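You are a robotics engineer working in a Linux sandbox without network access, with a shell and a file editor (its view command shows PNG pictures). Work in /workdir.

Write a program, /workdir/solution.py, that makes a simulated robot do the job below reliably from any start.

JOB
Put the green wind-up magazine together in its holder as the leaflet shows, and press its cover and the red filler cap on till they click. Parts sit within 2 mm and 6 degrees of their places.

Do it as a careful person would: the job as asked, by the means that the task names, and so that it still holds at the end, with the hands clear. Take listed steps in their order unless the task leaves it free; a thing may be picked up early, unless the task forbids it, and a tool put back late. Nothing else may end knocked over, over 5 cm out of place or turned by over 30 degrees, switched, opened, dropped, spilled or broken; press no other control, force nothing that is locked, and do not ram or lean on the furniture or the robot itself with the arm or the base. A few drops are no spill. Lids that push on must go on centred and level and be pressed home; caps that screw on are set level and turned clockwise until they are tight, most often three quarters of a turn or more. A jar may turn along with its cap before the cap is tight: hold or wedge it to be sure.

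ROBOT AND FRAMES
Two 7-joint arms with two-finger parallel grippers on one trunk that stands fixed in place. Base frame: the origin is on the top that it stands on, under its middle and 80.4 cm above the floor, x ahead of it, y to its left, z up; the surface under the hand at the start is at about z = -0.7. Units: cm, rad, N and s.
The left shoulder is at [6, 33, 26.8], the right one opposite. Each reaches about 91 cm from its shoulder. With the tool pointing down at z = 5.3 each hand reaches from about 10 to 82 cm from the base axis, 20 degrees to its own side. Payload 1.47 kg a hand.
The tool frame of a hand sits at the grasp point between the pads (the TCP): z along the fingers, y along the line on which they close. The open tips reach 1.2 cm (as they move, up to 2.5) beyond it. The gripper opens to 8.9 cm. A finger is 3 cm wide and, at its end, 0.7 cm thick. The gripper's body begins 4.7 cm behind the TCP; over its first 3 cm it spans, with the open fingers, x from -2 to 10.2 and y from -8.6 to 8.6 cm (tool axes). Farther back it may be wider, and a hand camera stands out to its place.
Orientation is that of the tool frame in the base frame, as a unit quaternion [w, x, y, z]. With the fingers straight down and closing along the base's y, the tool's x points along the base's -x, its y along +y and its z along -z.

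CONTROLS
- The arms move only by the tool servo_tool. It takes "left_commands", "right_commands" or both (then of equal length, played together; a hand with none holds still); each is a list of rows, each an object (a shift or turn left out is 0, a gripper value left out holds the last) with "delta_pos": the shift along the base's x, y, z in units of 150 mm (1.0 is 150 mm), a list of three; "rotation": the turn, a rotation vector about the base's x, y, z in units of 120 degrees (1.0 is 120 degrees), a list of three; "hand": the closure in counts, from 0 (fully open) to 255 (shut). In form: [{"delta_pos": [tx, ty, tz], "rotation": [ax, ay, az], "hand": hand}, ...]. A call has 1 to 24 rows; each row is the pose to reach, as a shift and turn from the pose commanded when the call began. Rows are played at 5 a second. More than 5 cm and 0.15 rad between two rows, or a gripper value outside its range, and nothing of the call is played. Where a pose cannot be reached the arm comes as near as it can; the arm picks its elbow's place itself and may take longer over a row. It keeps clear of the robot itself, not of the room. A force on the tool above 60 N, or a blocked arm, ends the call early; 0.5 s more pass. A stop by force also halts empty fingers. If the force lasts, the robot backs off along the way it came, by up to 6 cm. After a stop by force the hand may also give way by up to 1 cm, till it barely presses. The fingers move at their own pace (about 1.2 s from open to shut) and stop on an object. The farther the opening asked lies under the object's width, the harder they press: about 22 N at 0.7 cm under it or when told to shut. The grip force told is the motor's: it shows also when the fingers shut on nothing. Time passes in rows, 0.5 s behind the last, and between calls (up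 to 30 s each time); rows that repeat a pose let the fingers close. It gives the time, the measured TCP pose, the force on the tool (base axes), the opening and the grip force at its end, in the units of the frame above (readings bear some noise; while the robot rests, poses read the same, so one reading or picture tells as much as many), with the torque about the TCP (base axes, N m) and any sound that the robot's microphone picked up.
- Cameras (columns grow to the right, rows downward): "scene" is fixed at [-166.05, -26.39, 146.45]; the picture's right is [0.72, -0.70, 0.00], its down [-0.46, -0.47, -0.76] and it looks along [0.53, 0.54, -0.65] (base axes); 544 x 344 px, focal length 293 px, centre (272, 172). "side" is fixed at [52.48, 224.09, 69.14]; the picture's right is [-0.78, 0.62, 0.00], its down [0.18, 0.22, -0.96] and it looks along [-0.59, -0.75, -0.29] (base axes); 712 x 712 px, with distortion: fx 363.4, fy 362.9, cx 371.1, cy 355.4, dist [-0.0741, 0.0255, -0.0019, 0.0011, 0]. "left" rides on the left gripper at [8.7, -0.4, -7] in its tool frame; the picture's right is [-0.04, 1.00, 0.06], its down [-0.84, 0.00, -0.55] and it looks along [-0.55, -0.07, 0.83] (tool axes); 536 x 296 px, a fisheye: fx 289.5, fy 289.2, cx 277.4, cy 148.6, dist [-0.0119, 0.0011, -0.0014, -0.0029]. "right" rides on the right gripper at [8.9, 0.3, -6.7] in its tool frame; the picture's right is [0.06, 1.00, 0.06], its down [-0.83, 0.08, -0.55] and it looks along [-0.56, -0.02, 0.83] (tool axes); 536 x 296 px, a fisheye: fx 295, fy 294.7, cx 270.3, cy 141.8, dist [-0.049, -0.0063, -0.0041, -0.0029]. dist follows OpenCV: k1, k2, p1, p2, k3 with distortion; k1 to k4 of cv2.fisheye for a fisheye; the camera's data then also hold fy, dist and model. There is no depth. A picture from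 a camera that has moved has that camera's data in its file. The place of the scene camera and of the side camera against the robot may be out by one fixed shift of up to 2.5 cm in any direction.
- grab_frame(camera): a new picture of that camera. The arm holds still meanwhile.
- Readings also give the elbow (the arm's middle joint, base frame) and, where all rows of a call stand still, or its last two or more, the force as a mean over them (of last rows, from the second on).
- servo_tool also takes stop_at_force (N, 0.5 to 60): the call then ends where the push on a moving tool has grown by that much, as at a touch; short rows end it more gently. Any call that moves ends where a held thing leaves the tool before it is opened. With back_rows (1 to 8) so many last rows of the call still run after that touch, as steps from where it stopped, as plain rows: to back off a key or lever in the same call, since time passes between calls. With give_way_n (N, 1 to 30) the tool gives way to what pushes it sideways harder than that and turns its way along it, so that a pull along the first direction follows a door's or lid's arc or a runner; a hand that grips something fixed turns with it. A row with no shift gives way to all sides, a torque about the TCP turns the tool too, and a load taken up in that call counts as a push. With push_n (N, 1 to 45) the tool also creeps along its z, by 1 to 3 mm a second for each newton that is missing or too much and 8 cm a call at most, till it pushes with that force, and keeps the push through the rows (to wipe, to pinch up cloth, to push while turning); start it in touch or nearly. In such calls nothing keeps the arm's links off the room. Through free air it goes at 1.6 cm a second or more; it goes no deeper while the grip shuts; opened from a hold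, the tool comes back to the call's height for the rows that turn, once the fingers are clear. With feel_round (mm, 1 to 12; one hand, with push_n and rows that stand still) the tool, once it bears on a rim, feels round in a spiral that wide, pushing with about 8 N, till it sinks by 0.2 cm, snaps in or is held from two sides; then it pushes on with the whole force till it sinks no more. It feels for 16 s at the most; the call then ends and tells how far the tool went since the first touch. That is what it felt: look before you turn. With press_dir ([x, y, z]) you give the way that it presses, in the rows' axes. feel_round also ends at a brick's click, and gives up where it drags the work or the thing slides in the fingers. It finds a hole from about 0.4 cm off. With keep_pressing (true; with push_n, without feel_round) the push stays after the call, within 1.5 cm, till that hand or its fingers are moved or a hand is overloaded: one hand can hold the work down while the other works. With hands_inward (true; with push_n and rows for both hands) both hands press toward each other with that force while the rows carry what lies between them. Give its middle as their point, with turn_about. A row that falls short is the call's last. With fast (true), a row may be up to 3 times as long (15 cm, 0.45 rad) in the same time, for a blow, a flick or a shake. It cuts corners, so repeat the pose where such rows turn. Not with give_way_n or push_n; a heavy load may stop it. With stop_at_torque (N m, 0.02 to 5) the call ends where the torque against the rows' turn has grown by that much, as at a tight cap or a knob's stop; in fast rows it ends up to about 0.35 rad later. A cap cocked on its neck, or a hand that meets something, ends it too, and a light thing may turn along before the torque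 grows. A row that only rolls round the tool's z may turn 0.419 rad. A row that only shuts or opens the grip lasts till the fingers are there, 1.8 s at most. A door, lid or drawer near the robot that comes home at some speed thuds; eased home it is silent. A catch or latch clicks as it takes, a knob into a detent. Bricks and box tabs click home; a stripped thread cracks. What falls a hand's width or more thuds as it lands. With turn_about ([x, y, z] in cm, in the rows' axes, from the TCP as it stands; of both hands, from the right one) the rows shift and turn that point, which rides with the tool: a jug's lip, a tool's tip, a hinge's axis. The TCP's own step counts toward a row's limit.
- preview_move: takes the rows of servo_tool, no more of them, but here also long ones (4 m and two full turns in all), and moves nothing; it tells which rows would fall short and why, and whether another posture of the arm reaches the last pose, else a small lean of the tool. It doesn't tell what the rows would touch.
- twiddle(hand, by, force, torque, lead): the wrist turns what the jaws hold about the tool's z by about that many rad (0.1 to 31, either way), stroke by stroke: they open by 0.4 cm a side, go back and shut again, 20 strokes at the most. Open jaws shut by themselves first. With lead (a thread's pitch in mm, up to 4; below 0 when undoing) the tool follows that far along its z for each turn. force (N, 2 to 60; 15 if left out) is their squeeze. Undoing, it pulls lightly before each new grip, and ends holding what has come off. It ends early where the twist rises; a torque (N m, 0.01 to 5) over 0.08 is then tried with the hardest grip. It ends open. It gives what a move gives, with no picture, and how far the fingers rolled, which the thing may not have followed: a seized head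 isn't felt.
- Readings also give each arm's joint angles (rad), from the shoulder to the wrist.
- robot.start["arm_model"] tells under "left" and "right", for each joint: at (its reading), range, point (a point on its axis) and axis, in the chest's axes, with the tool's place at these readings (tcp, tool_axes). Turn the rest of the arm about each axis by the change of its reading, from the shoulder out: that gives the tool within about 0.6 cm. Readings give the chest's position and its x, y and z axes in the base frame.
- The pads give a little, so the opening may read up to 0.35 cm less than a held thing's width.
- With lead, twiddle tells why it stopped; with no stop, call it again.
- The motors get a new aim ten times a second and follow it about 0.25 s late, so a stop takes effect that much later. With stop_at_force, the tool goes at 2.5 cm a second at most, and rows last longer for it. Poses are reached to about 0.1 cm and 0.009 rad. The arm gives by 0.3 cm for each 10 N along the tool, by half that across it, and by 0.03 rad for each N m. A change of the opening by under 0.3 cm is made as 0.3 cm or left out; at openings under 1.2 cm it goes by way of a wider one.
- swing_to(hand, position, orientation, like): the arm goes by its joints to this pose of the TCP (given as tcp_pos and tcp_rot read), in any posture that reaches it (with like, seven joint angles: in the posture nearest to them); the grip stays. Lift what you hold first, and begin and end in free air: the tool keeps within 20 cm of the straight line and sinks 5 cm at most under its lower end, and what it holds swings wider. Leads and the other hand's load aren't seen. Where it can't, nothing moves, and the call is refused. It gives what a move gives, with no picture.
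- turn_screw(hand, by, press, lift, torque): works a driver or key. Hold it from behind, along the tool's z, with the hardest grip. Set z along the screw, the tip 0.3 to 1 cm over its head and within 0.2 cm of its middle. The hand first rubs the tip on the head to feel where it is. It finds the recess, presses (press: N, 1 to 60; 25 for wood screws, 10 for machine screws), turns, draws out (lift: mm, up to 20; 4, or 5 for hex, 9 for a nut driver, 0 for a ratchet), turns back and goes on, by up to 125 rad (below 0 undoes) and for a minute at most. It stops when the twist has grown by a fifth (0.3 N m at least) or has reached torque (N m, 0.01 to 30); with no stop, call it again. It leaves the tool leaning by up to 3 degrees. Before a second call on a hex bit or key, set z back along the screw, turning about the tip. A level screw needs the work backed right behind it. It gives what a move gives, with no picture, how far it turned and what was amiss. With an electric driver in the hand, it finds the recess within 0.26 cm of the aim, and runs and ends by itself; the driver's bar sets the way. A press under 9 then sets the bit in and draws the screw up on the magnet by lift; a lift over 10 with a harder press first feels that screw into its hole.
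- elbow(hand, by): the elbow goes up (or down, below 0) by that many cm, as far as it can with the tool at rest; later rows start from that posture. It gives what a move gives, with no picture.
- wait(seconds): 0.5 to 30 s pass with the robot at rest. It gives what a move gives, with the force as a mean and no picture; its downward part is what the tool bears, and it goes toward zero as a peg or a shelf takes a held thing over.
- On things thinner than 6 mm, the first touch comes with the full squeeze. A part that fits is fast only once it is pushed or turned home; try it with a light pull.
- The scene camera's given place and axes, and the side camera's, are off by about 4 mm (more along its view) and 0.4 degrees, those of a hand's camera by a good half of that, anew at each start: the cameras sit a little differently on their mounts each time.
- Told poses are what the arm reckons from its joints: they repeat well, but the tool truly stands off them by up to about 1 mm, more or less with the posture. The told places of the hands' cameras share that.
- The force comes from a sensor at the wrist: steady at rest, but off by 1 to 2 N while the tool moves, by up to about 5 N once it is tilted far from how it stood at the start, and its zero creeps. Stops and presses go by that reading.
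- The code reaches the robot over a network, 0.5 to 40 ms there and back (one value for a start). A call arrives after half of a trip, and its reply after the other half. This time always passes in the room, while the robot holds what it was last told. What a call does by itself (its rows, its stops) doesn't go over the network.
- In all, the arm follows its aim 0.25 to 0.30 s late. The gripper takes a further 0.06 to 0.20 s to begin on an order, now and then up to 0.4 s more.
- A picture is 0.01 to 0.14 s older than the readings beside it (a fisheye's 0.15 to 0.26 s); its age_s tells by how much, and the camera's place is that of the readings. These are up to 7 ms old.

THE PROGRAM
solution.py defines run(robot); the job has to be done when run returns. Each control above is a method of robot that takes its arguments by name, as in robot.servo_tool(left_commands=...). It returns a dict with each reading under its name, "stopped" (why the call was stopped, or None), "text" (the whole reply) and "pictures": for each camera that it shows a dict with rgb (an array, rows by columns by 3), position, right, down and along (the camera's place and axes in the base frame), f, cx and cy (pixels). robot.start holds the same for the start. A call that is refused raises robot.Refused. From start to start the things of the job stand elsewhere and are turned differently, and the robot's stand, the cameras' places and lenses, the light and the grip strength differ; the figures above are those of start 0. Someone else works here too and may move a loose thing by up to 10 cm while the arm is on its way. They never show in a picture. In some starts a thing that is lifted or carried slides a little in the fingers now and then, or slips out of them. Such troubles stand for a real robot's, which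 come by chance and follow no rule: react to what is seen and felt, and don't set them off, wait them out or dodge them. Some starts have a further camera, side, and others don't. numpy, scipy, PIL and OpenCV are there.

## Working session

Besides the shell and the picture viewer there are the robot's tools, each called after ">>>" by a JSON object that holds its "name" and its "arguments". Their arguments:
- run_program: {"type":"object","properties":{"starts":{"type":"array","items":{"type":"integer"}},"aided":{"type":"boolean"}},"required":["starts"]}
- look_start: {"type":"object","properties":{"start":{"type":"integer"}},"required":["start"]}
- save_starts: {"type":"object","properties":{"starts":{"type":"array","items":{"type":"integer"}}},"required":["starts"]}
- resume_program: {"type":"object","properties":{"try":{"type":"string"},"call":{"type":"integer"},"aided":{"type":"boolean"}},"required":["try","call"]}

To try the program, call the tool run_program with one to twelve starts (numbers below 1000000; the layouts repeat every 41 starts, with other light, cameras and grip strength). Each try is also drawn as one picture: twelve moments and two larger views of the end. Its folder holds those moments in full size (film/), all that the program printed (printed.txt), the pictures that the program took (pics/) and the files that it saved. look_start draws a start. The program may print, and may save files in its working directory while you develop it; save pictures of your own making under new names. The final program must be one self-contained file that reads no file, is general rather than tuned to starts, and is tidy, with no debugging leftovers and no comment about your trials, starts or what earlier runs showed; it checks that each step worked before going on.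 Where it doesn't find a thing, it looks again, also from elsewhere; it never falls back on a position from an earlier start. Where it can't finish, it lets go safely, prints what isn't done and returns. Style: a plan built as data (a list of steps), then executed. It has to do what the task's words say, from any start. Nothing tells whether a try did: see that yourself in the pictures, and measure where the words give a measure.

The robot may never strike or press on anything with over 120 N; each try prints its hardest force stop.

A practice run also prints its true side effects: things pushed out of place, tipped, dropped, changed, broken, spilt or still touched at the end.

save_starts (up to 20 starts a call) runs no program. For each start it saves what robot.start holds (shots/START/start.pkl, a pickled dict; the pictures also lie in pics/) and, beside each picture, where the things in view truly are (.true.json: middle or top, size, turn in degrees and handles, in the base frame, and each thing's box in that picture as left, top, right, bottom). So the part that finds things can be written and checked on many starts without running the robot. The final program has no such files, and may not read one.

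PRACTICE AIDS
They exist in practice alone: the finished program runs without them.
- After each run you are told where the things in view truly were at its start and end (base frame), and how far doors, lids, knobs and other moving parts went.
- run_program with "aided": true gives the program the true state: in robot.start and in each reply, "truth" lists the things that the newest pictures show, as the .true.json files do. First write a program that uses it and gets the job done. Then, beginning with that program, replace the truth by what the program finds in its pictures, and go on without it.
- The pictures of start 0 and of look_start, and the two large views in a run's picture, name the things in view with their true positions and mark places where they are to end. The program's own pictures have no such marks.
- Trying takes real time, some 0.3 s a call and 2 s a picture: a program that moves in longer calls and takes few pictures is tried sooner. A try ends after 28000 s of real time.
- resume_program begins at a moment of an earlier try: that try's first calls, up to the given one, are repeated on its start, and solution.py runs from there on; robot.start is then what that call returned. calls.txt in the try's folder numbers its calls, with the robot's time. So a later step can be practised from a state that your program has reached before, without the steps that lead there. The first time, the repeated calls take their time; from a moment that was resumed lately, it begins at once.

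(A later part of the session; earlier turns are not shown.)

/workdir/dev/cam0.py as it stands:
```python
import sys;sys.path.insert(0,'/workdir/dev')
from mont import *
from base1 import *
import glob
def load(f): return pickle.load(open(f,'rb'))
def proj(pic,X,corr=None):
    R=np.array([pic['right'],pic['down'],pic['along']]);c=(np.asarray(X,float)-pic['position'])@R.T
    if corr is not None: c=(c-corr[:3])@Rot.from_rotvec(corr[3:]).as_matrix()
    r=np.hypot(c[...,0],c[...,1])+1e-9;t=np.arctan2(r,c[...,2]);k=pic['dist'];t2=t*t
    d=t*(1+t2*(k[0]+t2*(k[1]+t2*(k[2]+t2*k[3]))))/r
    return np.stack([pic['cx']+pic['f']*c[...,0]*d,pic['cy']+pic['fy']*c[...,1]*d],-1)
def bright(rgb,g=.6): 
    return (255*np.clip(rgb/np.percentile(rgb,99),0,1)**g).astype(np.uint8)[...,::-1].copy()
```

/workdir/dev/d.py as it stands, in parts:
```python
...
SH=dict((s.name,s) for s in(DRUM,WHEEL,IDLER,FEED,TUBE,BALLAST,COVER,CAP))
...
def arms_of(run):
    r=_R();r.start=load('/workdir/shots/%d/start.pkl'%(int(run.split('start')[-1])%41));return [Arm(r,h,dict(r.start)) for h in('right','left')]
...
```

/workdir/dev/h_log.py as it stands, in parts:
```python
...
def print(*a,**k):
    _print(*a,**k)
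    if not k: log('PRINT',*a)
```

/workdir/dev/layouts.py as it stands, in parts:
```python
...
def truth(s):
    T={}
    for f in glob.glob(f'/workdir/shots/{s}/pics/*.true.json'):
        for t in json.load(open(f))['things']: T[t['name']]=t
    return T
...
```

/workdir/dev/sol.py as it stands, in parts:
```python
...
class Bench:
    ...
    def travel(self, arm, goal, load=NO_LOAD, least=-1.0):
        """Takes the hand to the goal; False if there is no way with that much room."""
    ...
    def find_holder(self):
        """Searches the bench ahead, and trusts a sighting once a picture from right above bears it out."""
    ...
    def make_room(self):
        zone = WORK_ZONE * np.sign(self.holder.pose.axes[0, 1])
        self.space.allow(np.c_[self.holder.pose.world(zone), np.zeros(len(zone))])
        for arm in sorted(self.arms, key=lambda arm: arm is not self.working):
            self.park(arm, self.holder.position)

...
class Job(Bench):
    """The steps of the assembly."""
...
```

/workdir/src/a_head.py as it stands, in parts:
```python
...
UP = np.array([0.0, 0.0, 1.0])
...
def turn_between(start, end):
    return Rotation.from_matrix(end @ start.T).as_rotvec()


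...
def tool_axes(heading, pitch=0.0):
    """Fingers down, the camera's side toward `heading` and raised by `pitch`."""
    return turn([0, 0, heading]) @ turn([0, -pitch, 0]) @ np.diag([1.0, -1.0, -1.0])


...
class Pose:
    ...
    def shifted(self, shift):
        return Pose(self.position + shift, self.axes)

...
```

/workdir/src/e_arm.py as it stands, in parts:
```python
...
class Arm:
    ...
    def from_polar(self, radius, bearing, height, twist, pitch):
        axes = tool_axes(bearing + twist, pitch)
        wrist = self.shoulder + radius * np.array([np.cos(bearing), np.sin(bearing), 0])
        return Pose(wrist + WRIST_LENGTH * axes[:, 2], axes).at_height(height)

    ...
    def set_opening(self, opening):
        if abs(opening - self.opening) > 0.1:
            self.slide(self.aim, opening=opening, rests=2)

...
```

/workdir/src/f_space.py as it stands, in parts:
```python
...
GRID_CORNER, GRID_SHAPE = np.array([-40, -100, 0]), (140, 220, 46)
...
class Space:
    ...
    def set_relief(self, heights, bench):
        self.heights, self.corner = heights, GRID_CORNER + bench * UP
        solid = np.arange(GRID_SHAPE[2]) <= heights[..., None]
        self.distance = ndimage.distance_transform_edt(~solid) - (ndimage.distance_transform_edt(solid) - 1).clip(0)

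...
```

```bash
cd /workdir && cat dev/h_log.py dev/d.py dev/show.py dev/lg dev/layouts.py dev/build.sh dev/sub.py
```

```text
import pickle,time,traceback,sys
np.set_printoptions(precision=3,suppress=True,linewidth=200)
TRUTH={};TAG=['first'];COUNT=[0];LOG=open('log.txt','w');J=[None];SPY=[None]
def log(*a): print(*a,file=LOG,flush=True)
def note_truth(o):
    for x in o.get('truth') or []: TRUTH[x['name']]=x
class Spy:
    def __init__(s,r): s.r=r;s.start=r.start;s.Refused=r.Refused;note_truth(r.start);s.n=0;s.last=r.start;SPY[0]=s
    def __getattr__(s,name):
        def call(**k):
            try: o=getattr(s.r,name)(**k)
            except s.r.Refused as e: log('REFUSED',name,e);raise
            s.n+=1;note_truth(o)
            if 'left_tcp_pos' in o: s.last=o
            ex={a:v for a,v in o.items() if a not in('text','pictures','truth','t') and v is not None and not a.startswith(('left_','right_','chest','head')) and 'joints allow' not in a}
            h=k.get('hand') or k.get('camera') or('left' if 'left_commands' in k else 'right')
            if name=='grab_frame':
                COUNT[0]+=1;L=s.last;log(f'  #{s.n} pic {COUNT[0]:03d}_{TAG[0]}');j=J[0]
                pickle.dump(dict(pic=o['pictures'][h],hand=h,T=dict(TRUTH),read={a:v for a,v in L.items() if a.startswith(('left_','right_','chest'))},me={a.side:a.mount_error.copy() for a in j.arms},
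                  things={t.shape.name:t.state.copy() for t in j.things if t},grip=j.carrying and (j.carrying.part.shape.name,j.carrying.grip.position,j.carrying.grip.axes)),open(f'{COUNT[0]:03d}_{TAG[0]}.pkl','wb'))
                m=j.carrying
                if m and m.part.shape.name in TRUTH: log(' inhand',terr(m.part.moved_to(m.arm.pose.carry(m.grip.inverse())),m.arm.pose.axes))
            elif name=='preview_move': log(f'  #{s.n} preview',ex)
            elif name!='wait' or ex: log(f'  #{s.n} t{o["t"]} {name[:5]} {h[0]}',o[h+'_tcp_pos'],'F',o[h+'_contact_force'],'w',o[h+'_opening'],o[h+'_grip_force'],{a:v for a,v in k.items() if a not in('hand','position','orientation','like','seconds') and 'commands' not in a} or '',ex or '')
            return o
        return call
def terr(p,axes=np.eye(3)):
    t=TRUTH.get('green magazine shell' if p.shape is HOLDER else p.shape.name)
    if not t: return ''
    e=(np.r_[t['centre'][:2],t['foot_top_z'][0]]-p.position)@axes
    return 'true-%.2f,%.2f,%.2f'.replace('-',' ')%tuple(e)+(' yaw %.0f'%np.degrees(wrap((np.radians(t['yaw'])-p.state[YAW])*(p.shape.turns%23))/(p.shape.turns%23)) if p.shape.turns<ROUND or p.shape is HOLDER else '')+(' TILT %s'%t['tilt'] if t['tilt'] else '')
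def wrapm(c,n,after,before=None):
    f=getattr(c,n) if c else globals()[n]
    def g(*a,**k):
        t=time.process_time();b=before and before(*a);r=f(*a,**k);m=after(r,b,*a)
        if m is not None: log(n,m,'(%.1fs)'%(time.process_time()-t))
        return r
    setattr(c,n,g) if c else globals().__setitem__(n,g)
wrapm(Space,'route',lambda r,b,s,arm,goal,load:'%s %s room %.1f n%d'%(arm.side,goal.position.round(),r[0],len(r[1])) if r[0]<2 else None)
wrapm(None,'find_part',lambda r,b,O,like,*a:f"{like.shape.name} {np.sort([m for m,_ in find_part.tried])[::-1][:3].round(2)} {terr(r[1]) if r[1] else 'NONE'}")
wrapm(None,'support',lambda r,b,V,t,a:'%s %s %.2f %s'%(sys._getframe(2).f_code.co_name,t.shape.name,r,terr(t)) if sys._getframe(2).f_code.co_name not in('find_part','<lambda>','<genexpr>') else None)
wrapm(None,'best_lie',lambda r,b,V,G,a:'%d views %d guesses %.2f %s %s'%(len(V),len(G),r[0],r[1].state,terr(r[1])))
wrapm(Job,'allow_for_slide',lambda r,b,s,m,v:'%.2f'%(m.grip.position[2]-b) if m.grip.position[2]!=b else None,lambda s,m,v:m.grip.position[2])
wrapm(None,'measure',lambda r,b,V,p,*a:'seat off %s yaw %.3f'%((J[0].shell.local(p.position)-SEATS[p.shape].at),wrap(p.state[3]-J[0].holder.state[3])) if sys._getframe(2).f_code.co_name=='check_seated' else None)
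wrapm(None,'calibrate',lambda r,b,V,h,*a:f'{len(V)} views {r:.2f} {h.state[:6]} {terr(h)} me {V[-1].mount_error}')
wrapm(Job,'best_move',lambda m,b,s,p:'%s %s seat=%s room %.1f pitch %.2f'%(p.shape.name,m.arm.side,m.into_seat,s.room_to_grip(m.arm,m.part,m.part.pose,m.grip),m.grip.axes[2,0]))
wrapm(Job,'measure_grip',lambda r,b,s,m:f'{m.grip.inverse().position-b} w {m.arm.opening-m.width:.2f}',lambda s,m:m.grip.inverse().position)
wrapm(Job,'sight_holder',lambda r,b,s,*a:f'{(s.holder.state-b)[:4]}',lambda s,*a:s.holder.state.copy())
wrapm(Arm,'lower',lambda r,b,s,g,*t:'%s %.2f xy %s'%(sys._getframe(2).f_code.co_name,r,(s.pose.position-g.position)[:2]))
_carry_out=carry_out
def carry_out(job,step,robot):
    J[0]=job;w=step.what.split();TAG[0]={'find':'first','survey':'over','calibrate':'cal'}.get(w[0]) or (step.arguments[0].name.replace(' gear','').split()[-1] if step.arguments else w[0])
    log('=====',step.what,'#%d'%SPY[0].n);r=_carry_out(job,step,robot)
    if step.arguments and step.arguments[0] in job.fitted: log('RESULT',terr(job.fitted[step.arguments[0]],job.holder.pose.axes))
    return r
_run=run
def run(robot):
    try: _run(Spy(robot))
    except Exception: log(traceback.format_exc());raise
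    log('END calls',SPY[0].n,'t',SPY[0].last['t'],'cpu %.0f'%time.process_time())
_print=print
def print(*a,**k):
    _print(*a,**k)
    if not k: log('PRINT',*a)
import sys,os;sys.path.insert(0,'/workdir/dev')
from cam0 import load,bright,mont,glob,q2R,pickle,time
import sol
from sol import *
def view(f,me=None):
    d=load(f);h=d['hand'];r=d['read']
    v=View(d['pic'],Pose(np.array(r[h+'_tcp_pos'],float),q2R(r[h+'_tcp_rot'])),r[h+'_opening'],np.zeros(6) if me is None else me[h]);v.T=d['T'];v.hand=h;v.f=f;v.read=r;return v
def views(run,tag,me=None): return [view(f,me) for f in sorted(glob.glob(f'{run}/*_{tag}.pkl'))]
def draw(v,things,sc=2,around=()):
    im=cv2.resize(bright(v.picture['rgb']),None,fx=sc,fy=sc,interpolation=cv2.INTER_CUBIC)
    for t in things:
        for u in v.project(t.world(v.visible_edges(t,[*things,*around])[:,0])): cv2.circle(im,tuple(int(round(x*16)) for x in (u+.5)*sc-.5),12,(255,0,255),-1,cv2.LINE_AA,4)
    return im
def crop(im,u,w,h):
    im=cv2.copyMakeBorder(im,h,h,w,w,0);x,y=np.clip(np.array(u,int),0,np.array(im.shape[1::-1])-[2*w,2*h])+[w,h];return im[y-h//2:y+h//2,x-w//2:x+w//2]
SH=dict((s.name,s) for s in(DRUM,WHEEL,IDLER,FEED,TUBE,BALLAST,COVER,CAP))
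def true_size(T): return (T['green magazine cover']['size'][0]/16.94,(T['green magazine cover']['size'][2]+T['green magazine shell']['size'][2]+T['winding wheel']['size'][2]+T['red filler cap']['size'][2])/(1.585+2.04+1.875+1.56))
def true_thing(T,shape):
    t=T[shape.name if shape.name in T else 'green magazine shell'];return Thing(shape,t['centre'][:2]+[t['foot_top_z'][0]],np.radians(t['yaw']),true_size(T))
np.set_printoptions(precision=2,suppress=True,linewidth=200)
class _R: pass
def arms_of(run):
    r=_R();r.start=load('/workdir/shots/%d/start.pkl'%(int(run.split('start')[-1])%41));return [Arm(r,h,dict(r.start)) for h in('right','left')]
def over(v,arms): return Overview(v,np.vstack([MAST]+[x for a in arms for x in (a.pedestal(),*a.links(np.array(v.read[a.side+'_joint angles'])))]))
def prep(run):
    me={h:np.zeros(6) for h in('left','right')}
    V=views(run,'first',me)+views(run,'over',me)
    if len(V)<5: return None
    A=arms_of(run);O=[over(v,A) for v in V]
    for o in O:
        h=o.spot_holder(-.5)
        if h and support([o.view],h,[in_holder(h)])>.3: break
    calibrate(V,h,h.free(1,X,Y,Z)+h.free(.05,YAW,SCALE));return O,h,V[-1].T
def lv(f):
    """view from a full run, with the program's beliefs"""
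    d=load(f);v=view(f,d['me']);S=dict(SH,holder=HOLDER,shell=SHELL);v.things={}
    for n,st in d['things'].items(): t=Thing(S[n],st[:3]);t.state=st.copy();v.things[n]=t
    if 'shell' in v.things: v.things['shell'].state=v.things['holder'].state
    v.held=None
    if d['grip']: n,p,a=d['grip'];v.held=v.things[n]=v.things[n].moved_to(v.tool.carry(Pose(p,a).inverse()))
    return v
def pic(run,n): return lv(glob.glob(f'/workdir/runs/{run}/{n:03d}_*.pkl')[0])
def job_at(run,n):
    P=[pic(run,k) for k in range(1,n+1)];v=P[-1];r=_R();r.start=load('/workdir/shots/%d/start.pkl'%(int(run.split('start')[-1])%41));j=Job(r)
    j.arms[0].readings.update(v.read);me=load(v.f)['me']
    for a in j.arms:
        a.aim=a.pose;a.mount_error[:]=me[a.side];a.parking=np.array(([p for p in P if p.hand!=a.side] or [p for p in(pic(run,k) for k in range(n,n+15)) if p.hand!=a.side] or P)[-1].read[a.side+'_joint angles'])
        if a.side==v.hand: j.working=a
    j.holder,j.shell=v.things['holder'],v.things['shell'];j.loose={t.shape:t for k,t in v.things.items() if k in SH}
    zone=WORK_ZONE*np.sign(j.holder.pose.axes[0,1]);j.space.allow(np.c_[j.holder.pose.world(zone),np.zeros(len(zone))])
    for p in P: p.mount_error=me[p.hand]
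    j.overviews=[over(p,j.arms) for p in P if p.eye[2]>24 and 'cal' not in p.f];j.carve();return j
def relief_im(j,T):
    im=cv2.resize(cv2.applyColorMap((j.space.heights*8).astype(np.uint8),cv2.COLORMAP_TURBO)[::-1,::-1],None,fx=4,fy=4,interpolation=0)
    P=lambda x,y:(int((119.5-y)*4),int((99.5-x)*4))
    for n,t in T.items():
        if 'centre' not in t: continue
        Q=turn(np.radians(t['yaw'])*UP)[:2,:2];cv2.polylines(im,[np.array([P(*(t['centre'][:2]+Q@(np.array(k)*t['size'][:2])/2)) for k in((1,1),(1,-1),(-1,-1),(-1,1))])],True,(255,255,255))
    return crop(im,P(*j.holder.state[:2]),536,340)
"""show.py run n n n ... (negative: without overlay)"""
from d import *
ims=[];L=[]
for a in sys.argv[1:]:
    if 'start' in a: run=a;continue
    v=pic(run,abs(int(a)));ims.append(draw(v,list(v.things.values()) if int(a)>0 else [],1));L.append(v.f[14:-4])
mont(ims,2 if len(ims)<5 else 3,'/workdir/dev/c.png',L)
#!/bin/bash
sed "s/'stopped ([a-z]* hand)': '[^']*'//; s/stopped ([a-z]* hand): //; s/; the commanded pose is now the measured one//; s/  */ /g; s/([a-z]* hand): the force on the tool changed by[^\"]*\"/FORCE/; s/{'stop_at_force': [0-9.]*}//" "$@"
import json,glob,pickle,numpy as np,cv2,os
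def truth(s):
    T={}
    for f in glob.glob(f'/workdir/shots/{s}/pics/*.true.json'):
        for t in json.load(open(f))['things']: T[t['name']]=t
    return T
if __name__=='__main__':
    S=sorted(int(x) for x in os.listdir('shots'))
    names=set()
    tiles=[]
    col={'green magazine shell':(0,160,0),'green magazine cover':(0,255,0),'red filler cap':(0,0,255),'orange feed tube':(0,128,255),'ballast weight':(60,60,60),'feed gear':(255,0,0),'idler gear':(255,128,0),'spring drum':(255,0,255),'winding wheel':(128,0,128)}
    for s in S:
        T=truth(s); names|=set(T)
        d=pickle.load(open(f'shots/{s}/start.pkl','rb'))
        sh=T.get('green magazine shell',{}); lf=T.get('magazine leaflet',{})
        print(s,sh.get('centre'),sh.get('size'),sh.get('yaw'),'|',lf.get('centre'),lf.get('yaw'),'|',np.round(d['left_tcp_pos']),np.round(d['right_tcp_pos']),[n.split()[-2] for n in col if n not in T],[n for n in col if n in T and T[n]['tilt']],d['pictures']['right']['rgb'].shape[:2],round(d['pictures']['right']['f']))
        im=np.full((330,480,3),255,np.uint8)
        P=lambda x,y:(int(240-(y-10)*3),int(290-x*3))
        for n,t in T.items():
            c=t.get('centre') or t.get('top'); a=np.radians(t['yaw']);R=np.array([[np.cos(a),-np.sin(a)],[np.sin(a),np.cos(a)]])
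            q=[P(*(np.array(c[:2])+R@(np.array(k)*t['size'][:2])/2)) for k in((1,1),(1,-1),(-1,-1),(-1,1))]
            if n in col: cv2.fillPoly(im,[np.array(q)],col[n])
            else:
                cv2.polylines(im,[np.array(q)],True,(0,0,0)); cv2.putText(im,n[:9],P(*c[:2]),0,.35,(0,0,0))
        for y in(33,-33): cv2.circle(im,P(6,y),19,(150,150,150),2)
        cv2.circle(im,P(0,0),9,(150,150,150),2)
        for h in('left','right'): cv2.drawMarker(im,P(*d[h+'_tcp_pos'][:2]),(0,0,200),0,8)
        cv2.putText(im,str(s),(5,20),0,.7,(0,0,0),2); cv2.rectangle(im,(0,0),(479,329),(0,0,0))
        tiles.append(im)
    print(names)
    while len(tiles)%16: tiles.append(tiles[0]*0)
    for k in range(len(tiles)//16):
        cv2.imwrite(f'dev/lay{k}.png',np.vstack([np.hstack(tiles[k*16+r*4:k*16+r*4+4]) for r in range(4)]))
#!/bin/bash
# usage: dev/build.sh [dev hook files...]
cd /workdir
python - "$@" <<'P'
import sys,glob
parts=[open(f).read().rstrip()+'\n' for f in sorted(glob.glob('src/*.py'))+sys.argv[1:]]
open('solution.py','w').write('\n\n'.join(parts))
open('dev/sol.py','w').write('\n\n'.join(parts[:len(glob.glob('src/*.py'))]))
P
python -m py_compile solution.py && wc -l solution.py
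def sub(f,*pairs):
    f='/workdir/'+f;s=open(f).read()
    for a,b in zip(pairs[::2],pairs[1::2]):
        if isinstance(a,tuple): i=s.index(a[0]);j=s.index(a[1],i) if a[1] else len(s);s=s[:i]+b+s[j:]
        else: assert s.count(a)==1,(f,a,s.count(a));s=s.replace(a,b)
    open(f,'w').write(s)
```

```bash
cd /workdir && grep -v '^  #' runs/013_start6/log.txt | dev/lg | cut -c1-150 | sed -n '1,400p' | grep -v 'support pick\|lower pick\|inhand\|measure_grip' | head -150
```

```text
===== find the holder #0
route left [38. 43. 56.] room 1.9 n2 (0.2s)
support find_holder holder 0.42 true 0.10,0.13,-0.20 yaw 0 (0.0s)
===== park the arms #8
===== survey the bench #13
calibrate 7 views 0.53 [30.227 7.495 0.502 -1.629 1.089 1. ] true -0.03,-0.10,-0.30 yaw 0 me [ 0.185 0.15 -0.002 -0.001 0.001 0.002] (1.2s)
find_part green magazine cover [0.56 0.21 0.14] true 0.19,-0.30,-0.31 yaw -0 (1.4s)
find_part orange feed tube [0.56 0.27 0.23] true -0.12,-0.10,-0.31 yaw -2 (2.5s)
find_part red filler cap [ 0.11 -0.16] true -0.19,-0.12,-0.31 (1.2s)
find_part idler gear [0.57] true -0.26,-0.11,-0.31 (0.2s)
find_part winding wheel [0.59 0.21 0.15] true -0.16,-0.05,-0.31 (0.5s)
find_part feed gear [0.55 0.23 0.21] true 0.11,-0.22,-0.31 (0.5s)
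find_part spring drum [0.49 0.23 0.15] true 0.11,0.08,-0.31 (0.7s)
find_part ballast weight [0.44 0.36 0.26] true -0.11,-0.30,-0.31 yaw -4 (1.8s)
===== calibrate the cameras #44
calibrate 7 views 0.57 [30.201 7.46 0.235 -1.625 1.088 1.02 ] true -0.00,-0.06,-0.03 yaw 0 me [ 0.11 0.052 0.298 -0.002 0.003 -0. ] (1.5s)
support calibrate shell 0.53 (0.0s)
support calibrate shell 0.39 (0.0s)
lower touch -0.01 xy [0.052 0.027] (0.0s)
calibrate 7 views 0.57 [30.201 7.459 0.22 -1.625 1.087 1.024] true -0.00,0.04,-0.02 yaw 0 me [ 0.109 0.044 0.321 -0.002 0.003 -0. ] (1.5s)
calibrate 7 views 0.58 [30.195 7.458 0.228 -1.629 1.087 1.024] true 0.01,0.04,-0.03 yaw 0 me [ 0.173 -0.319 0.113 -0.004 0.001 0.001] (1.4s)
lower touch -0.01 xy [-0.006 -0.048] (0.0s)
calibrate 7 views 0.58 [30.195 7.458 0.223 -1.629 1.087 1.024] true 0.01,0.04,-0.02 yaw 0 me [ 0.174 -0.321 0.119 -0.004 0.001 0.001] (1.5s)
===== seat the spring drum #112
find_part spring drum [0.46] true 0.08,-0.06,-0.01 (0.2s)
best_move spring drum left seat=False room 3.2 pitch 0.48 (0.6s)
REFUSED swing_to it found no way there; nothing moved
lower put_down -0.03 xy [-0.008 -0.032] (0.0s)
find_part spring drum [0.57] true 0.16,-0.04,-0.01 (0.2s)
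best_move spring drum right seat=True room 3.2 pitch 0.00 (0.1s)
sight_holder [0.049 0.033 0.002 0.001] (0.1s)
lower insert 0.05 xy [0.027 0.019] (0.0s)
lower touch 0.03 xy [0.005 0.048] (0.0s)
sight_holder [-0.006 0.005 -0. -0.004] (0.1s)
measure seat off [-0.027 0.039 0.031] yaw 0.004 (0.0s)
support check_seated spring drum 0.58 true -0.01,-0.00,0.02 (0.0s)
RESULT true -0.03,0.04,0.05
===== seat the winding wheel #170
find_part winding wheel [0.51 0.12] true 0.03,0.02,-0.00 (0.2s)
best_move winding wheel right seat=True room 3.0 pitch 0.00 (0.0s)
sight_holder [0.036 0.018 0.003 0.002] (0.1s)
lower insert 0.01 xy [0.023 0.012] (0.0s)
lower touch 0.04 xy [0.025 0.035] (0.0s)
sight_holder [-0.053 0.012 0. -0.002] (0.1s)
measure seat off [-0.08 -0.023 0.037] yaw 0.002 (0.0s)
support check_seated winding wheel 0.42 true 0.01,-0.00,0.01 (0.0s)
RESULT true -0.09,-0.05,0.05
===== seat the idler gear #203
find_part idler gear [0.55] true -0.13,0.04,-0.00 (0.2s)
best_move idler gear right seat=True room 3.3 pitch 0.00 (0.0s)
sight_holder [-0.058 0.012 0.002 0.003] (0.1s)
lower insert 0.03 xy [-0.005 0.058] (0.0s)
lower touch 0.03 xy [0.046 0.029] (0.0s)
sight_holder [ 0.083 0.035 -0.001 -0.002] (0.1s)
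measure seat off [0.014 0.005 0.038] yaw 0.002 (0.0s)
support check_seated idler gear 0.57 true -0.03,0.02,0.01 (0.0s)
RESULT true -0.04,0.05,0.05
===== seat the feed gear #236
find_part feed gear [0.58 0.11 0.05] true 0.02,-0.14,-0.00 (0.2s)
best_move feed gear right seat=True room 1.4 pitch 0.00 (0.4s)
PRINT Trying to seat the feed gear: the feed gear is not where it was seen.
find_part feed gear [0.23 0.05] true -0.02,0.52,-0.00 (0.2s)
find_part feed gear [0.47 0.07 0.05] true -0.14,0.24,-0.00 (0.3s)
best_move feed gear right seat=False room 1.4 pitch 0.68 (2.0s)
route right [ 7. -6. 12.] room -0.4 n3 (0.0s)
PRINT Trying to seat the feed gear: the fingers met something over the feed gear.
route right [10. -6. 19.] room 0.0 n1 (0.0s)
find_part feed gear [0.23 0.14 0. ] true 0.02,0.08,-0.00 (0.2s)
find_part feed gear [0.47 0.15 0.11] true 0.03,0.15,-0.00 (0.3s)
best_move feed gear right seat=False room 1.3 pitch 0.68 (2.0s)
route right [ 7. -6. 12.] room -0.3 n3 (0.0s)
route right [16. -5. 7.] room 0.9 n3 (0.0s)
lower put_down 0.02 xy [-0.002 -0.001] (0.0s)
find_part feed gear [0.55 0.09 0.08] true -0.10,-0.22,-0.00 (0.2s)
best_move feed gear right seat=True room 2.9 pitch 0.00 (0.0s)
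sight_holder [ 0.007 0.02 -0.002 -0.001] (0.1s)
lower insert 0.03 xy [0.032 0.01 ] (0.0s)
lower touch 0.03 xy [-0.008 0.017] (0.0s)
sight_holder [ 0.044 0.014 0.002 -0.002] (0.1s)
measure seat off [-0.012 0.037 0.037] yaw 0.002 (0.0s)
support check_seated feed gear 0.57 true -0.01,-0.05,0.01 (0.0s)
RESULT true 0.02,0.07,0.05
===== seat the orange feed tube #333
find_part orange feed tube [0.64 0.13 0.07] true 0.04,-0.11,-0.00 yaw -2 (0.4s)
support merit orange feed tube 0.80 true -0.02,-0.04,-0.01 yaw -0 (0.0s)
support merit orange feed tube 0.64 true -0.02,-0.02,0.01 yaw -0 (0.0s)
support merit orange feed tube 0.76 true -0.00,-0.02,-0.01 yaw 180 (0.0s)
support merit orange feed tube 0.52 true -0.03,-0.02,0.00 yaw 180 (0.0s)
best_move orange feed tube left seat=True room 2.7 pitch 0.00 (0.0s)
sight_holder [-0.001 -0.027 -0.001 0. ] (0.1s)
lower insert 0.03 xy [0.034 0.054] (0.0s)
lower touch 0.03 xy [-0.036 -0.124] (0.0s)
sight_holder [ 0.016 -0.036 -0.001 -0.001] (0.1s)
measure seat off [-0.132 0.028 0.049] yaw -0.003 (0.0s)
support check_seated orange feed tube 0.79 true 0.03,0.03,-0.01 yaw 1 (0.0s)
RESULT true -0.14,0.08,0.04 yaw 0
===== seat the ballast weight #375
find_part ballast weight [0.25 0.19 0.1 ] true -0.13,-0.11,-0.01 yaw 5 (0.4s)
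find_part ballast weight [0.27 0.21 0.1 ] true -0.16,-0.03,-0.01 yaw 5 (0.7s)
best_move ballast weight left seat=True room 1.9 pitch 0.00 (0.1s)
route left [ 48. -11. 12.] room 2.0 n2 (0.0s)
sight_holder [-0.009 -0.032 0.004 -0.001] (0.1s)
lower insert 0.00 xy [ 0.032 -0.009] (0.0s)
lower touch 0.06 xy [-0.03 -0.015] (0.0s)
sight_holder [-0.018 -0.032 -0.005 0. ] (0.1s)
measure seat off [-0.024 0.126 0.065] yaw 0.008 (0.0s)
support check_seated ballast weight 0.58 true -0.03,0.08,-0.03 yaw -0 (0.0s)
RESULT true -0.07,0.09,0.04 yaw 0
===== lay the cover on #412
find_part green magazine cover [ 0.42 0.31 -0.04] true -0.24,-0.11,-0.01 yaw -0 (0.2s)
support merit green magazine cover 0.58 true -0.06,-0.05,-0.02 yaw 0 (0.0s)
support merit green magazine cover 0.63 true -0.02,-0.04,0.03 yaw 0 (0.0s)
support merit green magazine cover 0.50 true -0.05,-0.05,-0.02 yaw -180 (0.0s)
support merit green magazine cover 0.57 true -0.01,-0.04,0.03 yaw -180 (0.0s)
best_move green magazine cover left seat=True room 2.9 pitch 0.00 (0.0s)
sight_holder [-0.07 0. -0.001 -0. ] (0.1s)
lower insert 0.41 xy [ 0.028 -0.014] (0.0s)
lower touch 0.26 xy [ 0.025 -0.059] (0.0s)
sight_holder [ 0.039 0.004 -0. -0. ] (0.1s)
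measure seat off [0.363 0.051 0.444] yaw 0.013 (0.0s)
PRINT Trying to lay the cover on: the green magazine cover does not sit in its place.
find_part green magazine cover [] NONE (0.2s)
find_part green magazine cover [] NONE (0.3s)
best_lie 5 views 18 guesses 0.57 [30.262 7.453 1.663 -1.622 1.087 1.024 0.028 -0.026] true 0.04,0.05,-0.36 yaw -0 TILT 2 (3.4s)
best_move green magazine cover left seat=False room 4.3 pitch 0.00 (0.3s)
lower put_down -0.02 xy [ 0.081 -0.037] (0.0s)
find_part green magazine cover [ 0.39 0.18 -0.1 ] true -14.46,-2.10,-0.01 yaw 178 (0.2s)
find_part green magazine cover [ 0.35 0.21 -0.09] true -14.46,-2.10,-0.01 yaw 178 (0.4s)
support merit green magazine cover 0.28 true -15.04,-3.50,-0.01 yaw -167 (0.0s)
support merit green magazine cover 0.05 true -14.94,-4.01,-0.01 yaw -170 (0.0s)
support merit green magazine cover 0.29 true -14.63,-2.05,-0.01 yaw 13 (0.0s)
support merit green magazine cover 0.14 true -14.55,-1.88,-0.01 yaw 9 (0.0s)
PRINT Trying to lay the cover on: no hand has room to take the green magazine cover.
find_part green magazine cover [0.12 0.06] true -12.98,-4.03,-0.01 yaw -154 (0.2s)
find_part green magazine cover [0.46 0.24 0.16] true 0.07,-0.06,-0.01 yaw -178 (0.4s)
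route left [43. 6. 10.] room 0.4 n2 (0.0s)
support merit green magazine cover 0.55 true -0.04,-0.02,0.02 yaw -180 (0.0s)
support merit green magazine cover 0.60 true -0.02,0.03,0.04 yaw -180 (0.0s)
support merit green magazine cover 0.61 true -0.04,-0.02,0.02 yaw 0 (0.0s)
support merit green magazine cover 0.66 true -0.02,0.03,0.04 yaw 0 (0.0s)
best_move green magazine cover left seat=True room 2.8 pitch 0.00 (0.0s)
sight_holder [-0.063 0.03 -0.001 -0. ] (0.1s)
lower insert -0.06 xy [ 0.004 -0.012] (0.0s)
lower touch -0.00 xy [ 0.018 -0.008] (0.0s)
sight_holder [ 0.013 -0.035 -0.001 0.001] (0.1s)
measure seat off [-0.02 0. 0.161] yaw 0.003 (0.0s)
support check_seated green magazine cover 0.58 true 0.05,0.03,0.03 yaw 0 (0.0s)
RESULT true -0.02,0.07,0.19 yaw 0
===== press the cover till it clicks #536
lower touch 0.21 xy [ 0.058 -0.008] (0.0s)
```

```bash
cd /workdir && ls runs/013_start6 | grep -v pkl; ls runs/013_start6/film; cat runs/013_start6/printed.txt | head -30
```

```text
calls.txt
film
film.png
log.txt
pics
printed.txt
solution.py
00_0s.png
01_37s.png
02_84s.png
03_127s.png
04_181s.png
05_255s.png
06_355s.png
07_491s.png
08_672s.png
09_786s.png
10_927s.png
11_1030s.png
Trying to seat the feed gear: the feed gear is not where it was seen.
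Trying to seat the feed gear: the fingers met something over the feed gear.
Trying to lay the cover on: the green magazine cover does not sit in its place.
Trying to lay the cover on: no hand has room to take the green magazine cover.
Trying to set the filler cap in: no hand has room to take the red filler cap.
Trying to set the filler cap in: no hand has room to take the red filler cap.
Trying to set the filler cap in: no hand has room to take the red filler cap.
Trying to set the filler cap in: no hand has room to take the red filler cap.
Trying to set the filler cap in: no hand has room to take the red filler cap.
Trying to set the filler cap in: no hand has room to take the red filler cap.
Trying to set the filler cap in: no hand has room to take the red filler cap.
Trying to set the filler cap in: no hand has room to take the red filler cap.
Trying to set the filler cap in: no hand has room to take the red filler cap.
Trying to set the filler cap in: no hand has room to take the red filler cap.
Not done: set the filler cap in; press the filler cap till it clicks.
```

```bash
cd /workdir && awk '/===== lay the cover/,/best_lie/' runs/013_start6/log.txt | dev/lg | cut -c1-170 | tail -42; awk '/===== seat the feed/,/lower put_down/' runs/013_start6/log.txt | dev/lg | cut -c1-170 | head -60
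```

```text
lower pick -0.07 xy [0.013 0.014] (0.0s)
 #430 t673.9 servo l [45.02, 4.63, 1.62] F [0.6, -0.2, -0.4] w 6.28 27.1 
 #432 pic 080_cover
measure_grip [ 0.002 0.018 -0.02 ] w 0.02 (0.0s)
 #433 t676.6 servo l [45.0, 4.64, 5.9] F [0.4, 0.0, -1.1] w 6.28 26.8 
 #434 t678.2 swing l [36.93, 5.09, 5.93] F [0.5, -0.1, -0.9] w 6.28 27.5 
 #435 t679.7 swing l [29.48, 6.91, 5.87] F [0.2, -0.3, -1.5] w 6.28 26.9 
 #436 t681.2 swing l [22.85, 9.93, 5.87] F [0.3, -0.1, -1.2] w 6.28 27.3 
 #438 pic 081_cover
 inhand true -0.01,-0.04,0.06 yaw -1
sight_holder [-0.07 0. -0.001 -0. ] (0.1s)
 #439 t684.7 servo l [30.13, 7.48, 5.87] F [0.3, -0.3, -1.1] w 6.28 27.3 
 #440 t688.2 servo l [30.17, 7.45, 4.23] F [0.6, -0.6, 0.7] w 6.28 27.5  {'stopped': "stopped in row 15 FORCE, 'stopped in row 15 (left hand)': "the force on the tool cha
lower insert 0.41 xy [ 0.028 -0.014] (0.0s)
 #441 t689.6 servo l [30.11, 7.48, 4.18] F [0.6, -0.3, -0.4] w 6.84 0.1 
 #442 t690.7 servo l [30.1, 7.52, 5.85] F [0.2, -0.4, -0.6] w 6.84 0.0 
 #443 t691.7 servo l [30.07, 7.44, 7.74] F [0.2, -0.2, -0.6] w 6.84 0.0 
 #444 t693.8 servo l [30.07, 7.44, 7.73] F [0.2, -0.2, -0.5] w 0.0 18.0 
 #445 t697.5 servo l [30.15, 7.4, 5.83] F [0.7, 0.0, 0.4] w 0.0 18.4  {'stopped': "stopped in row 16 FORCE, 'stopped in row 16 (left hand)': "the force on the tool change
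lower touch 0.26 xy [ 0.025 -0.059] (0.0s)
 #446 t699.7 servo l [30.08, 7.47, 11.82] F [0.5, 0.0, -0.8] w 8.88 0.0 
 #448 pic 082_cover
sight_holder [ 0.039 0.004 -0. -0. ] (0.1s)
measure seat off [0.363 0.051 0.444] yaw 0.013 (0.0s)
PRINT Trying to lay the cover on: the green magazine cover does not sit in its place.
 #449 t702.7 swing l [33.49, 1.56, 15.6] F [0.6, -0.1, -0.5] w 8.88 0.0 
 #450 t704.4 swing l [34.45, 5.63, 19.38] F [0.7, 0.2, -0.6] w 8.88 0.1 
 #452 pic 083_cover
find_part green magazine cover [] NONE (0.2s)
 #453 t706.8 swing l [32.0, 6.63, 22.12] F [1.0, 0.4, -0.4] w 8.88 0.0 
 #454 t708.0 swing l [31.4, 8.11, 24.72] F [0.9, 0.2, -0.4] w 8.88 0.0 
 #455 t709.2 swing l [31.91, 11.35, 27.39] F [0.9, 0.1, -0.5] w 8.88 0.1 
 #457 pic 084_cover
find_part green magazine cover [] NONE (0.3s)
 #458 t712.4 swing l [36.18, 10.4, 20.02] F [0.4, -0.1, -0.4] w 8.88 0.0 
 #459 t714.1 swing l [31.48, 7.29, 12.68] F [0.4, 0.0, -0.6] w 8.88 0.2 
 #461 pic 085_cover
 #462 t718.2 swing l [29.34, 7.98, 12.67] F [0.5, 0.2, -0.7] w 8.88 0.2 
 #464 pic 086_cover
 #465 t724.9 swing l [29.45, 5.97, 12.7] F [0.4, -0.1, -0.6] w 8.88 0.0 
 #467 pic 087_cover
best_lie 5 views 18 guesses 0.57 [30.262 7.453 1.663 -1.622 1.087 1.024 0.028 -0.026] true 0.04,0.05,-0.36 yaw -0 TILT 2 (3.4s)
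===== seat the feed gear #236
 #237 t379.0 swing r [26.75, 8.82, 14.73] F [0.4, -0.1, 0.4] w 8.88 0.0 
 #238 t380.9 swing r [18.08, -0.91, 18.54] F [0.6, 0.1, 0.2] w 8.88 0.1 
 #240 pic 044_feed
find_part feed gear [0.58 0.11 0.05] true 0.02,-0.14,-0.00 (0.2s)
best_move feed gear right seat=True room 1.4 pitch 0.00 (0.4s)
 #241 t386.9 servo r [18.07, -0.91, 18.53] F [0.5, 0.3, 0.3] w 3.56 0.0 
 #242 t388.3 swing r [16.04, 2.91, 15.25] F [0.2, 0.1, 0.0] w 3.56 0.0 
 #243 t389.9 swing r [13.68, 0.05, 11.88] F [-0.1, 0.4, 0.3] w 3.56 0.0 
 #245 pic 045_feed
support pick feed gear 0.69 true -0.02,-0.02,0.00 (0.0s)
 #246 t392.4 servo r [13.75, -0.14, 5.89] F [0.2, 0.1, 0.5] w 3.56 0.1 
 #248 pic 046_feed
support pick feed gear -0.03 true -8.22,-5.01,0.00 (0.0s)
PRINT Trying to seat the feed gear: the feed gear is not where it was seen.
 #249 t394.8 servo r [13.73, -0.11, 10.31] F [0.0, 0.2, 0.2] w 3.56 0.2 
 #250 t396.4 swing r [16.11, 2.86, 14.49] F [0.5, 0.5, 0.4] w 3.56 0.0 
 #251 t397.8 swing r [18.1, -1.0, 18.56] F [0.1, 0.3, 0.5] w 3.56 0.0 
 #252 t399.8 servo r [18.13, -1.01, 18.56] F [0.4, 0.5, 0.2] w 8.88 0.0 
 #254 pic 047_feed
find_part feed gear [0.23 0.05] true -0.02,0.52,-0.00 (0.2s)
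 #255 t402.1 swing r [16.74, 0.45, 22.55] F [0.7, 0.5, 0.1] w 8.88 0.0 
 #256 t403.2 swing r [16.73, 3.51, 26.48] F [0.3, 0.3, -0.2] w 8.88 0.0 
 #258 pic 048_feed
find_part feed gear [0.47 0.07 0.05] true -0.14,0.24,-0.00 (0.3s)
best_move feed gear right seat=False room 1.4 pitch 0.68 (2.0s)
 #259 t411.4 servo r [16.7, 3.54, 26.51] F [0.7, 0.2, 0.1] w 3.6 0.1 
route right [ 7. -6. 12.] room -0.4 n3 (0.0s)
 #260 t412.6 swing r [12.93, -2.28, 21.71] F [0.4, 0.0, 0.0] w 3.6 0.1 
 #261 t413.8 swing r [9.21, -5.06, 16.87] F [0.4, 0.1, 0.3] w 3.6 0.1 
 #262 t414.9 swing r [6.82, -5.66, 11.94] F [0.4, 0.3, 0.5] w 3.6 0.1 
 #264 pic 049_feed
support pick feed gear 0.56 true 0.04,0.01,-0.00 (0.0s)
 #265 t417.3 servo r [6.63, -5.51, 5.96] F [0.4, 0.2, 0.4] w 3.6 0.1 
 #267 pic 050_feed
support pick feed gear 0.46 true 0.02,0.01,-0.01 (0.0s)
 #268 t419.1 servo r [6.61, -5.39, 5.77] F [0.2, 0.3, 0.5] w 3.6 0.0 {'right hand out of reach, approached as far as the arm can': "row 1 (row 1: the arm would meet the r
 #269 t420.2 servo r [6.62, -5.41, 5.77] F [0.3, 0.2, 0.6] w 3.6 0.0  {'right hand out of reach, approached as far as the arm can': "row 3 (row 3: the arm would meet the 
 #270 t421.4 servo r [6.62, -5.41, 5.77] F [0.3, 0.3, 0.6] w 3.6 0.1  {'right hand out of reach, approached as far as the arm can': "row 3 (row 3: the arm would meet the 
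lower pick 2.78 xy [-0.03 0.008] (0.0s)
PRINT Trying to seat the feed gear: the fingers met something over the feed gear.
 #271 t422.7 servo r [6.65, -5.44, 10.23] F [0.2, 0.3, 0.2] w 3.6 0.1 
route right [10. -6. 19.] room 0.0 n1 (0.0s)
 #272 t423.9 swing r [9.92, -6.15, 18.52] F [0.3, 0.2, -0.1] w 3.6 0.1 
 #273 t425.9 servo r [9.91, -6.13, 18.52] F [0.4, 0.2, 0.2] w 8.84 0.1 
 #275 pic 051_feed
find_part feed gear [0.23 0.14 0. ] true 0.02,0.08,-0.00 (0.2s)
 #276 t428.2 swing r [8.72, -4.64, 22.52] F [0.2, 0.3, 0.2] w 8.84 0.0 
 #277 t429.3 swing r [8.47, -1.58, 26.6] F [0.3, 0.0, 0.2] w 8.84 0.0 
 #279 pic 052_feed
find_part feed gear [0.47 0.15 0.11] true 0.03,0.15,-0.00 (0.3s)
best_move feed gear right seat=False room 1.3 pitch 0.68 (2.0s)
 #280 t438.0 servo r [8.49, -1.59, 26.57] F [0.6, 0.0, 0.2] w 3.52 0.0 
route right [ 7. -6. 12.] room -0.3 n3 (0.0s)
 #281 t439.1 swing r [6.94, -5.77, 21.66] F [0.6, 0.1, 0.1] w 3.52 0.0 
 #282 t440.2 swing r [5.6, -6.76, 16.83] F [0.4, 0.2, 0.2] w 3.52 0.1 
 #283 t441.3 swing r [6.59, -5.89, 11.98] F [0.2, 0.3, 0.4] w 3.52 0.1 
 #285 pic 053_feed
support pick feed gear 0.55 true 0.02,0.01,-0.00 (0.0s)
 #286 t443.5 servo r [6.51, -5.72, 5.95] F [0.3, 0.4, 0.5] w 3.52 0.0 
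```

View /workdir/runs/013_start6/film.png

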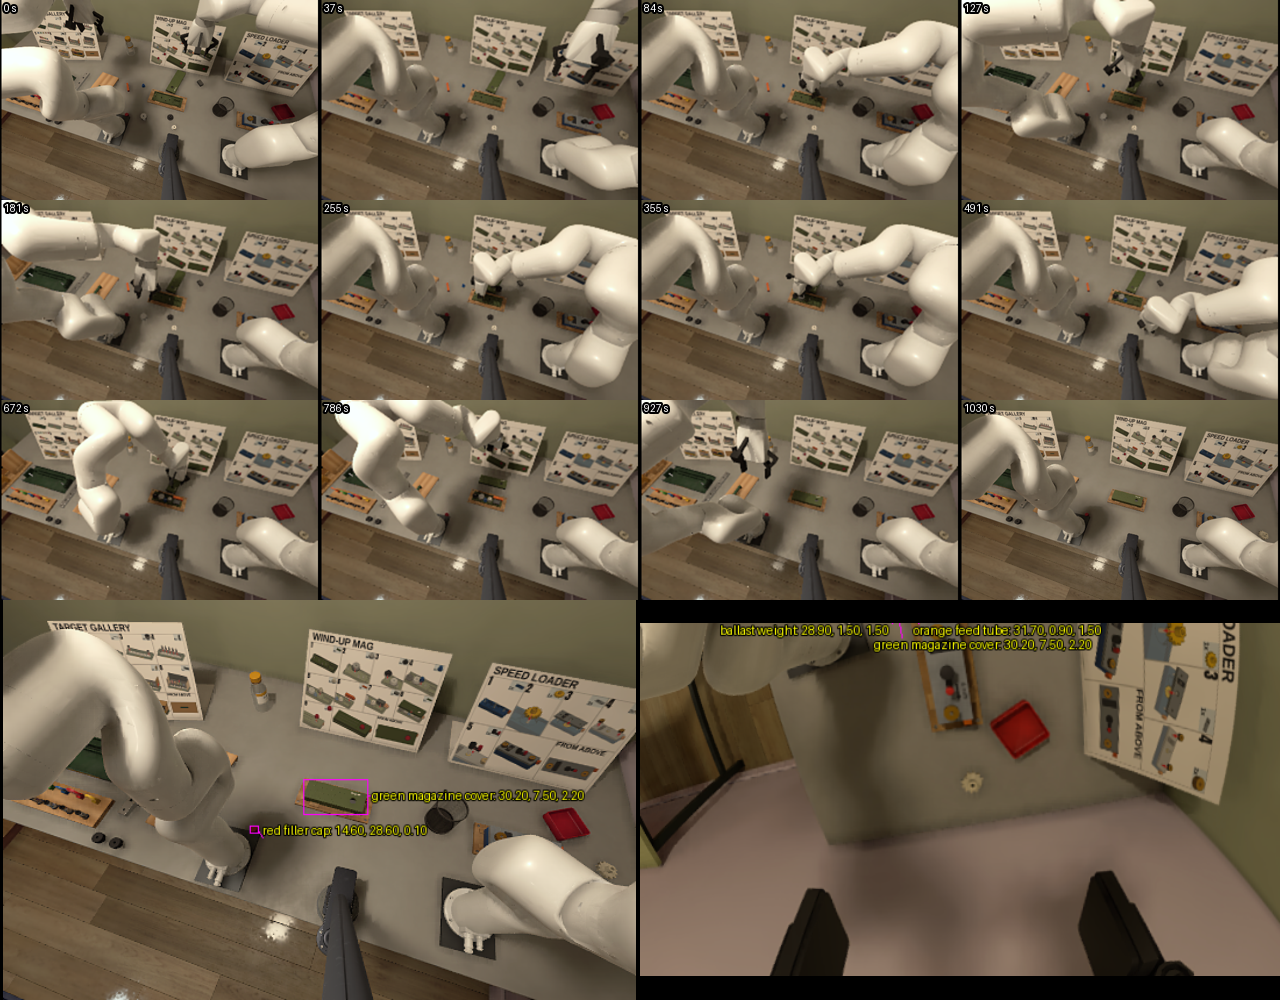

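```bash
cd /workdir && grep -ho "out of reach.*" runs/01[23]*/log.txt | cut -c1-260 | sed 's/row [0-9]*/row N/g' | sort | uniq -c; grep -h "preview" runs/01[23]*/log.txt | cut -c1-260 | head -5; grep -c REFUSED runs/01[23]*/log.txt; cat > dev/t14.py <<'E'
from d import *
from layouts import truth
rows=[]
for s in range(41):
    T=truth(s)
    for n in SH:
        if n in T:
            c=np.array(T[n]['centre'][:2]);dl,dr,dm=np.hypot(*(c-(6,33))),np.hypot(*(c-(6,-33))),np.hypot(*c)
            if min(dl,dr)<15 or dm<11: rows.append((round(min(dl,dr,dm+4),1),s,n,c,'L' if dl<15 else 'R' if dr<15 else 'M'))
for r in sorted(rows,key=lambda r:r[0]): print(*r)
A=arms_of('start6');print(A[1].model['range'].T,A[1].model['point'],A[1].model['axis'],A[1].model['at'],sep='\n')
E
cd dev && python t14.py
```

```text
      2 out of reach, approached as far as the arm can': "row N (row N: the arm would meet the robot's body; short by 0.4 cm and 0.0 rad)"}
      1 out of reach, approached as far as the arm can': "row N (row N: the arm would meet the robot's body; short by 0.7 cm and 0.0 rad)"}
  #131 preview {'right hand would fall short': 'row 4, 5 (row 4: the arm would meet the other arm; short by 0.8 cm and 0.035 rad; no clear posture reaches the last pose from here; it does with the tool turned by [0.0, 0.192, 0.175] rad about the base axes)'}
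  #140 preview {'right hand would fall short': 'row 5, 6 (row 5: the arm would meet the other arm; short by 1.7 cm and 0.087 rad; no clear posture reaches the last pose from here; it does with the tool turned by [-0.052, 0.192, 0.175] rad about the base axes)'
  #148 preview {'every row is in reach': ''}
  #150 preview {'every row is in reach': ''}
  #177 preview {'right hand would fall short': 'row 2, 3, 4, 5, 6, 7 (row 2: the arm would meet the other arm; short by 1.2 cm and 0.122 rad; no clear posture reaches the last pose from here)'}
runs/012_start1/log.txt:6
runs/012_start5/log.txt:6
runs/013_start0/log.txt:1
runs/013_start27/log.txt:0
runs/013_start33/log.txt:0
runs/013_start4/log.txt:0
runs/013_start6/log.txt:1
runs/013_start7/log.txt:4
8.1 37 feed gear [ 5.9 24.9] L
9.2 33 ballast weight [10.2 41.2] L
9.7 6 red filler cap [14.6 28.6] L
10.0 22 winding wheel [12.8 25.6] L
10.5 7 idler gear [16.4 34.5] L
10.9 32 winding wheel [ 7.8 22.3] L
11.0 11 feed gear [16.9 31.8] L
12.5 28 idler gear [12.1 22.1] L
12.9 23 idler gear [16.9 26.1] L
13.0 1 spring drum [19. 33.] L
13.0 27 feed gear [-2.7 -8.6] M
13.1 24 red filler cap [6.5 6.4] M
13.2 19 spring drum [ 8.8 -2.8] M
13.3 2 spring drum [18.8 36.5] L
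13.3 20 idler gear [17.9 27.1] L
13.5 31 red filler cap [12.  45.1] L
13.9 15 orange feed tube [4.4 8.9] M
14.0 27 idler gear [17.  24.3] L
14.0 34 orange feed tube [ 9.1 19.3] L
14.4 30 idler gear [8.6 5.8] M
14.5 14 spring drum [12.3 19.9] L
14.6 30 orange feed tube [ 5.1 18.4] L
14.7 27 spring drum [ 1.5 10.6] M
14.8 37 ballast weight [20.8 32.3] L
[[-3.05 -2.02 -3.05 -0.05 -3.05 -1.66 -3.05]
 [ 3.05  2.06  3.05  3.16  3.05  3.11  3.05]]
[[ 6.   33.    0.  ]
 [ 6.   33.    0.  ]
 [-3.49 27.68 27.21]
 [ 0.97 29.64 29.15]
 [32.82 44.05 32.51]
 [32.82 44.05 32.51]
 [39.72 47.24 22.82]]
[[ 0.    0.   -1.  ]
 [-0.49  0.87  0.  ]
 [ 0.32  0.18 -0.93]
 [-0.41  0.91  0.03]
 [-0.9  -0.42  0.13]
 [-0.42  0.91  0.  ]
 [-0.   -0.    1.  ]]
[-0.51 -0.38  0.09  2.08  0.03  1.44  2.71]
```

```bash
cd /workdir && cat > dev/h_oracle.py <<'E'
import pickle,time
def run(robot):
    job=Job(robot)
    job.find_holder();job.make_room()
    R,L=job.arms;out=[];rng=np.random.default_rng(int(abs(R.chest[0])*1e4+job.holder.state[0]*100))
    job.space.set_relief(np.full(GRID_SHAPE[:2],12),0.)
    def row(arm,p): return {"delta_pos":((p.position-arm.aim.position)/15).tolist(),"rotation":(turn_between(arm.aim.axes,p.axes)/np.radians(120)).tolist()}
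    def ask(arm,p):
        t=time.time()
        try: r=robot.preview_move(**{arm.side+'_commands':[row(arm,p.shifted(-8*p.axes[:,2]+2*UP)),row(arm,p)]})['text']
        except robot.Refused as e: r='REF '+str(e)
        out.append(dict(side=arm.side,pos=p.position,axes=p.axes,text=r,q={a.side:a.joints for a in job.arms},dt=time.time()-t))
    def batch(arm,start,gen,n):
        arm.barred=[];ok=job.travel(arm,start);print(arm.side,ok,arm.joints)
        if not ok: return
        arm.set_opening(4)
        for k in range(n): ask(arm,gen())
        pickle.dump((robot.start['arm_model'],out),open('oracle.p','wb'))
    U=rng.uniform
    def near(c,r,az,h,p):
        A=tool_axes(h,p);return Pose(np.r_[c[:2]+r*np.array([np.cos(az),np.sin(az)]),0.1+1.5*abs(np.sin(p))]-2.5*A[:,2],A)
    own=abs(job.holder.state[0]-30.2)<1.5
    print('own',own)
    if own:
        a0=-0.7
        batch(L,L.from_polar(28,a0,20,0,0),lambda:near(L.shoulder,U(7.5,14),a0,a0+U(-1,1),U(-.8,-.25)),120)
        for s in(1,-1): batch(L,L.from_polar(30,a0+s*.4,20,-s*2.6,.5),lambda:near(L.shoulder,U(7.5,14),a0,a0+np.pi+s*U(.2,1.7),U(.4,1.2)),120)
    else:
        def g(base,lo,hi):
            az=U(-1.6,.2);return near(L.shoulder,U(7.5,14),az,az+base+U(-1,1),U(lo,hi))
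        batch(R,Pose(np.array([24,14,22.]),tool_axes(-.7)),lambda:g(0,-.7,0),180)
        batch(R,Pose(np.array([24,14,22.]),tool_axes(2.3,.4)),lambda:g(np.pi,.2,1.2),180)
E
dev/build.sh dev/h_oracle.py; cd dev; python -c "
from layouts import truth
for s in (6,37,22,32,11): print(s,truth(s)['green magazine shell']['centre'])"
```

```text
1576 solution.py
6 [30.2, 7.4, 1.3]
37 [21.5, 8.1, 1.3]
22 [27.0, 3.0, 1.4]
32 [28.6, 3.4, 1.7]
11 [31.5, 33.9, 1.3]
```

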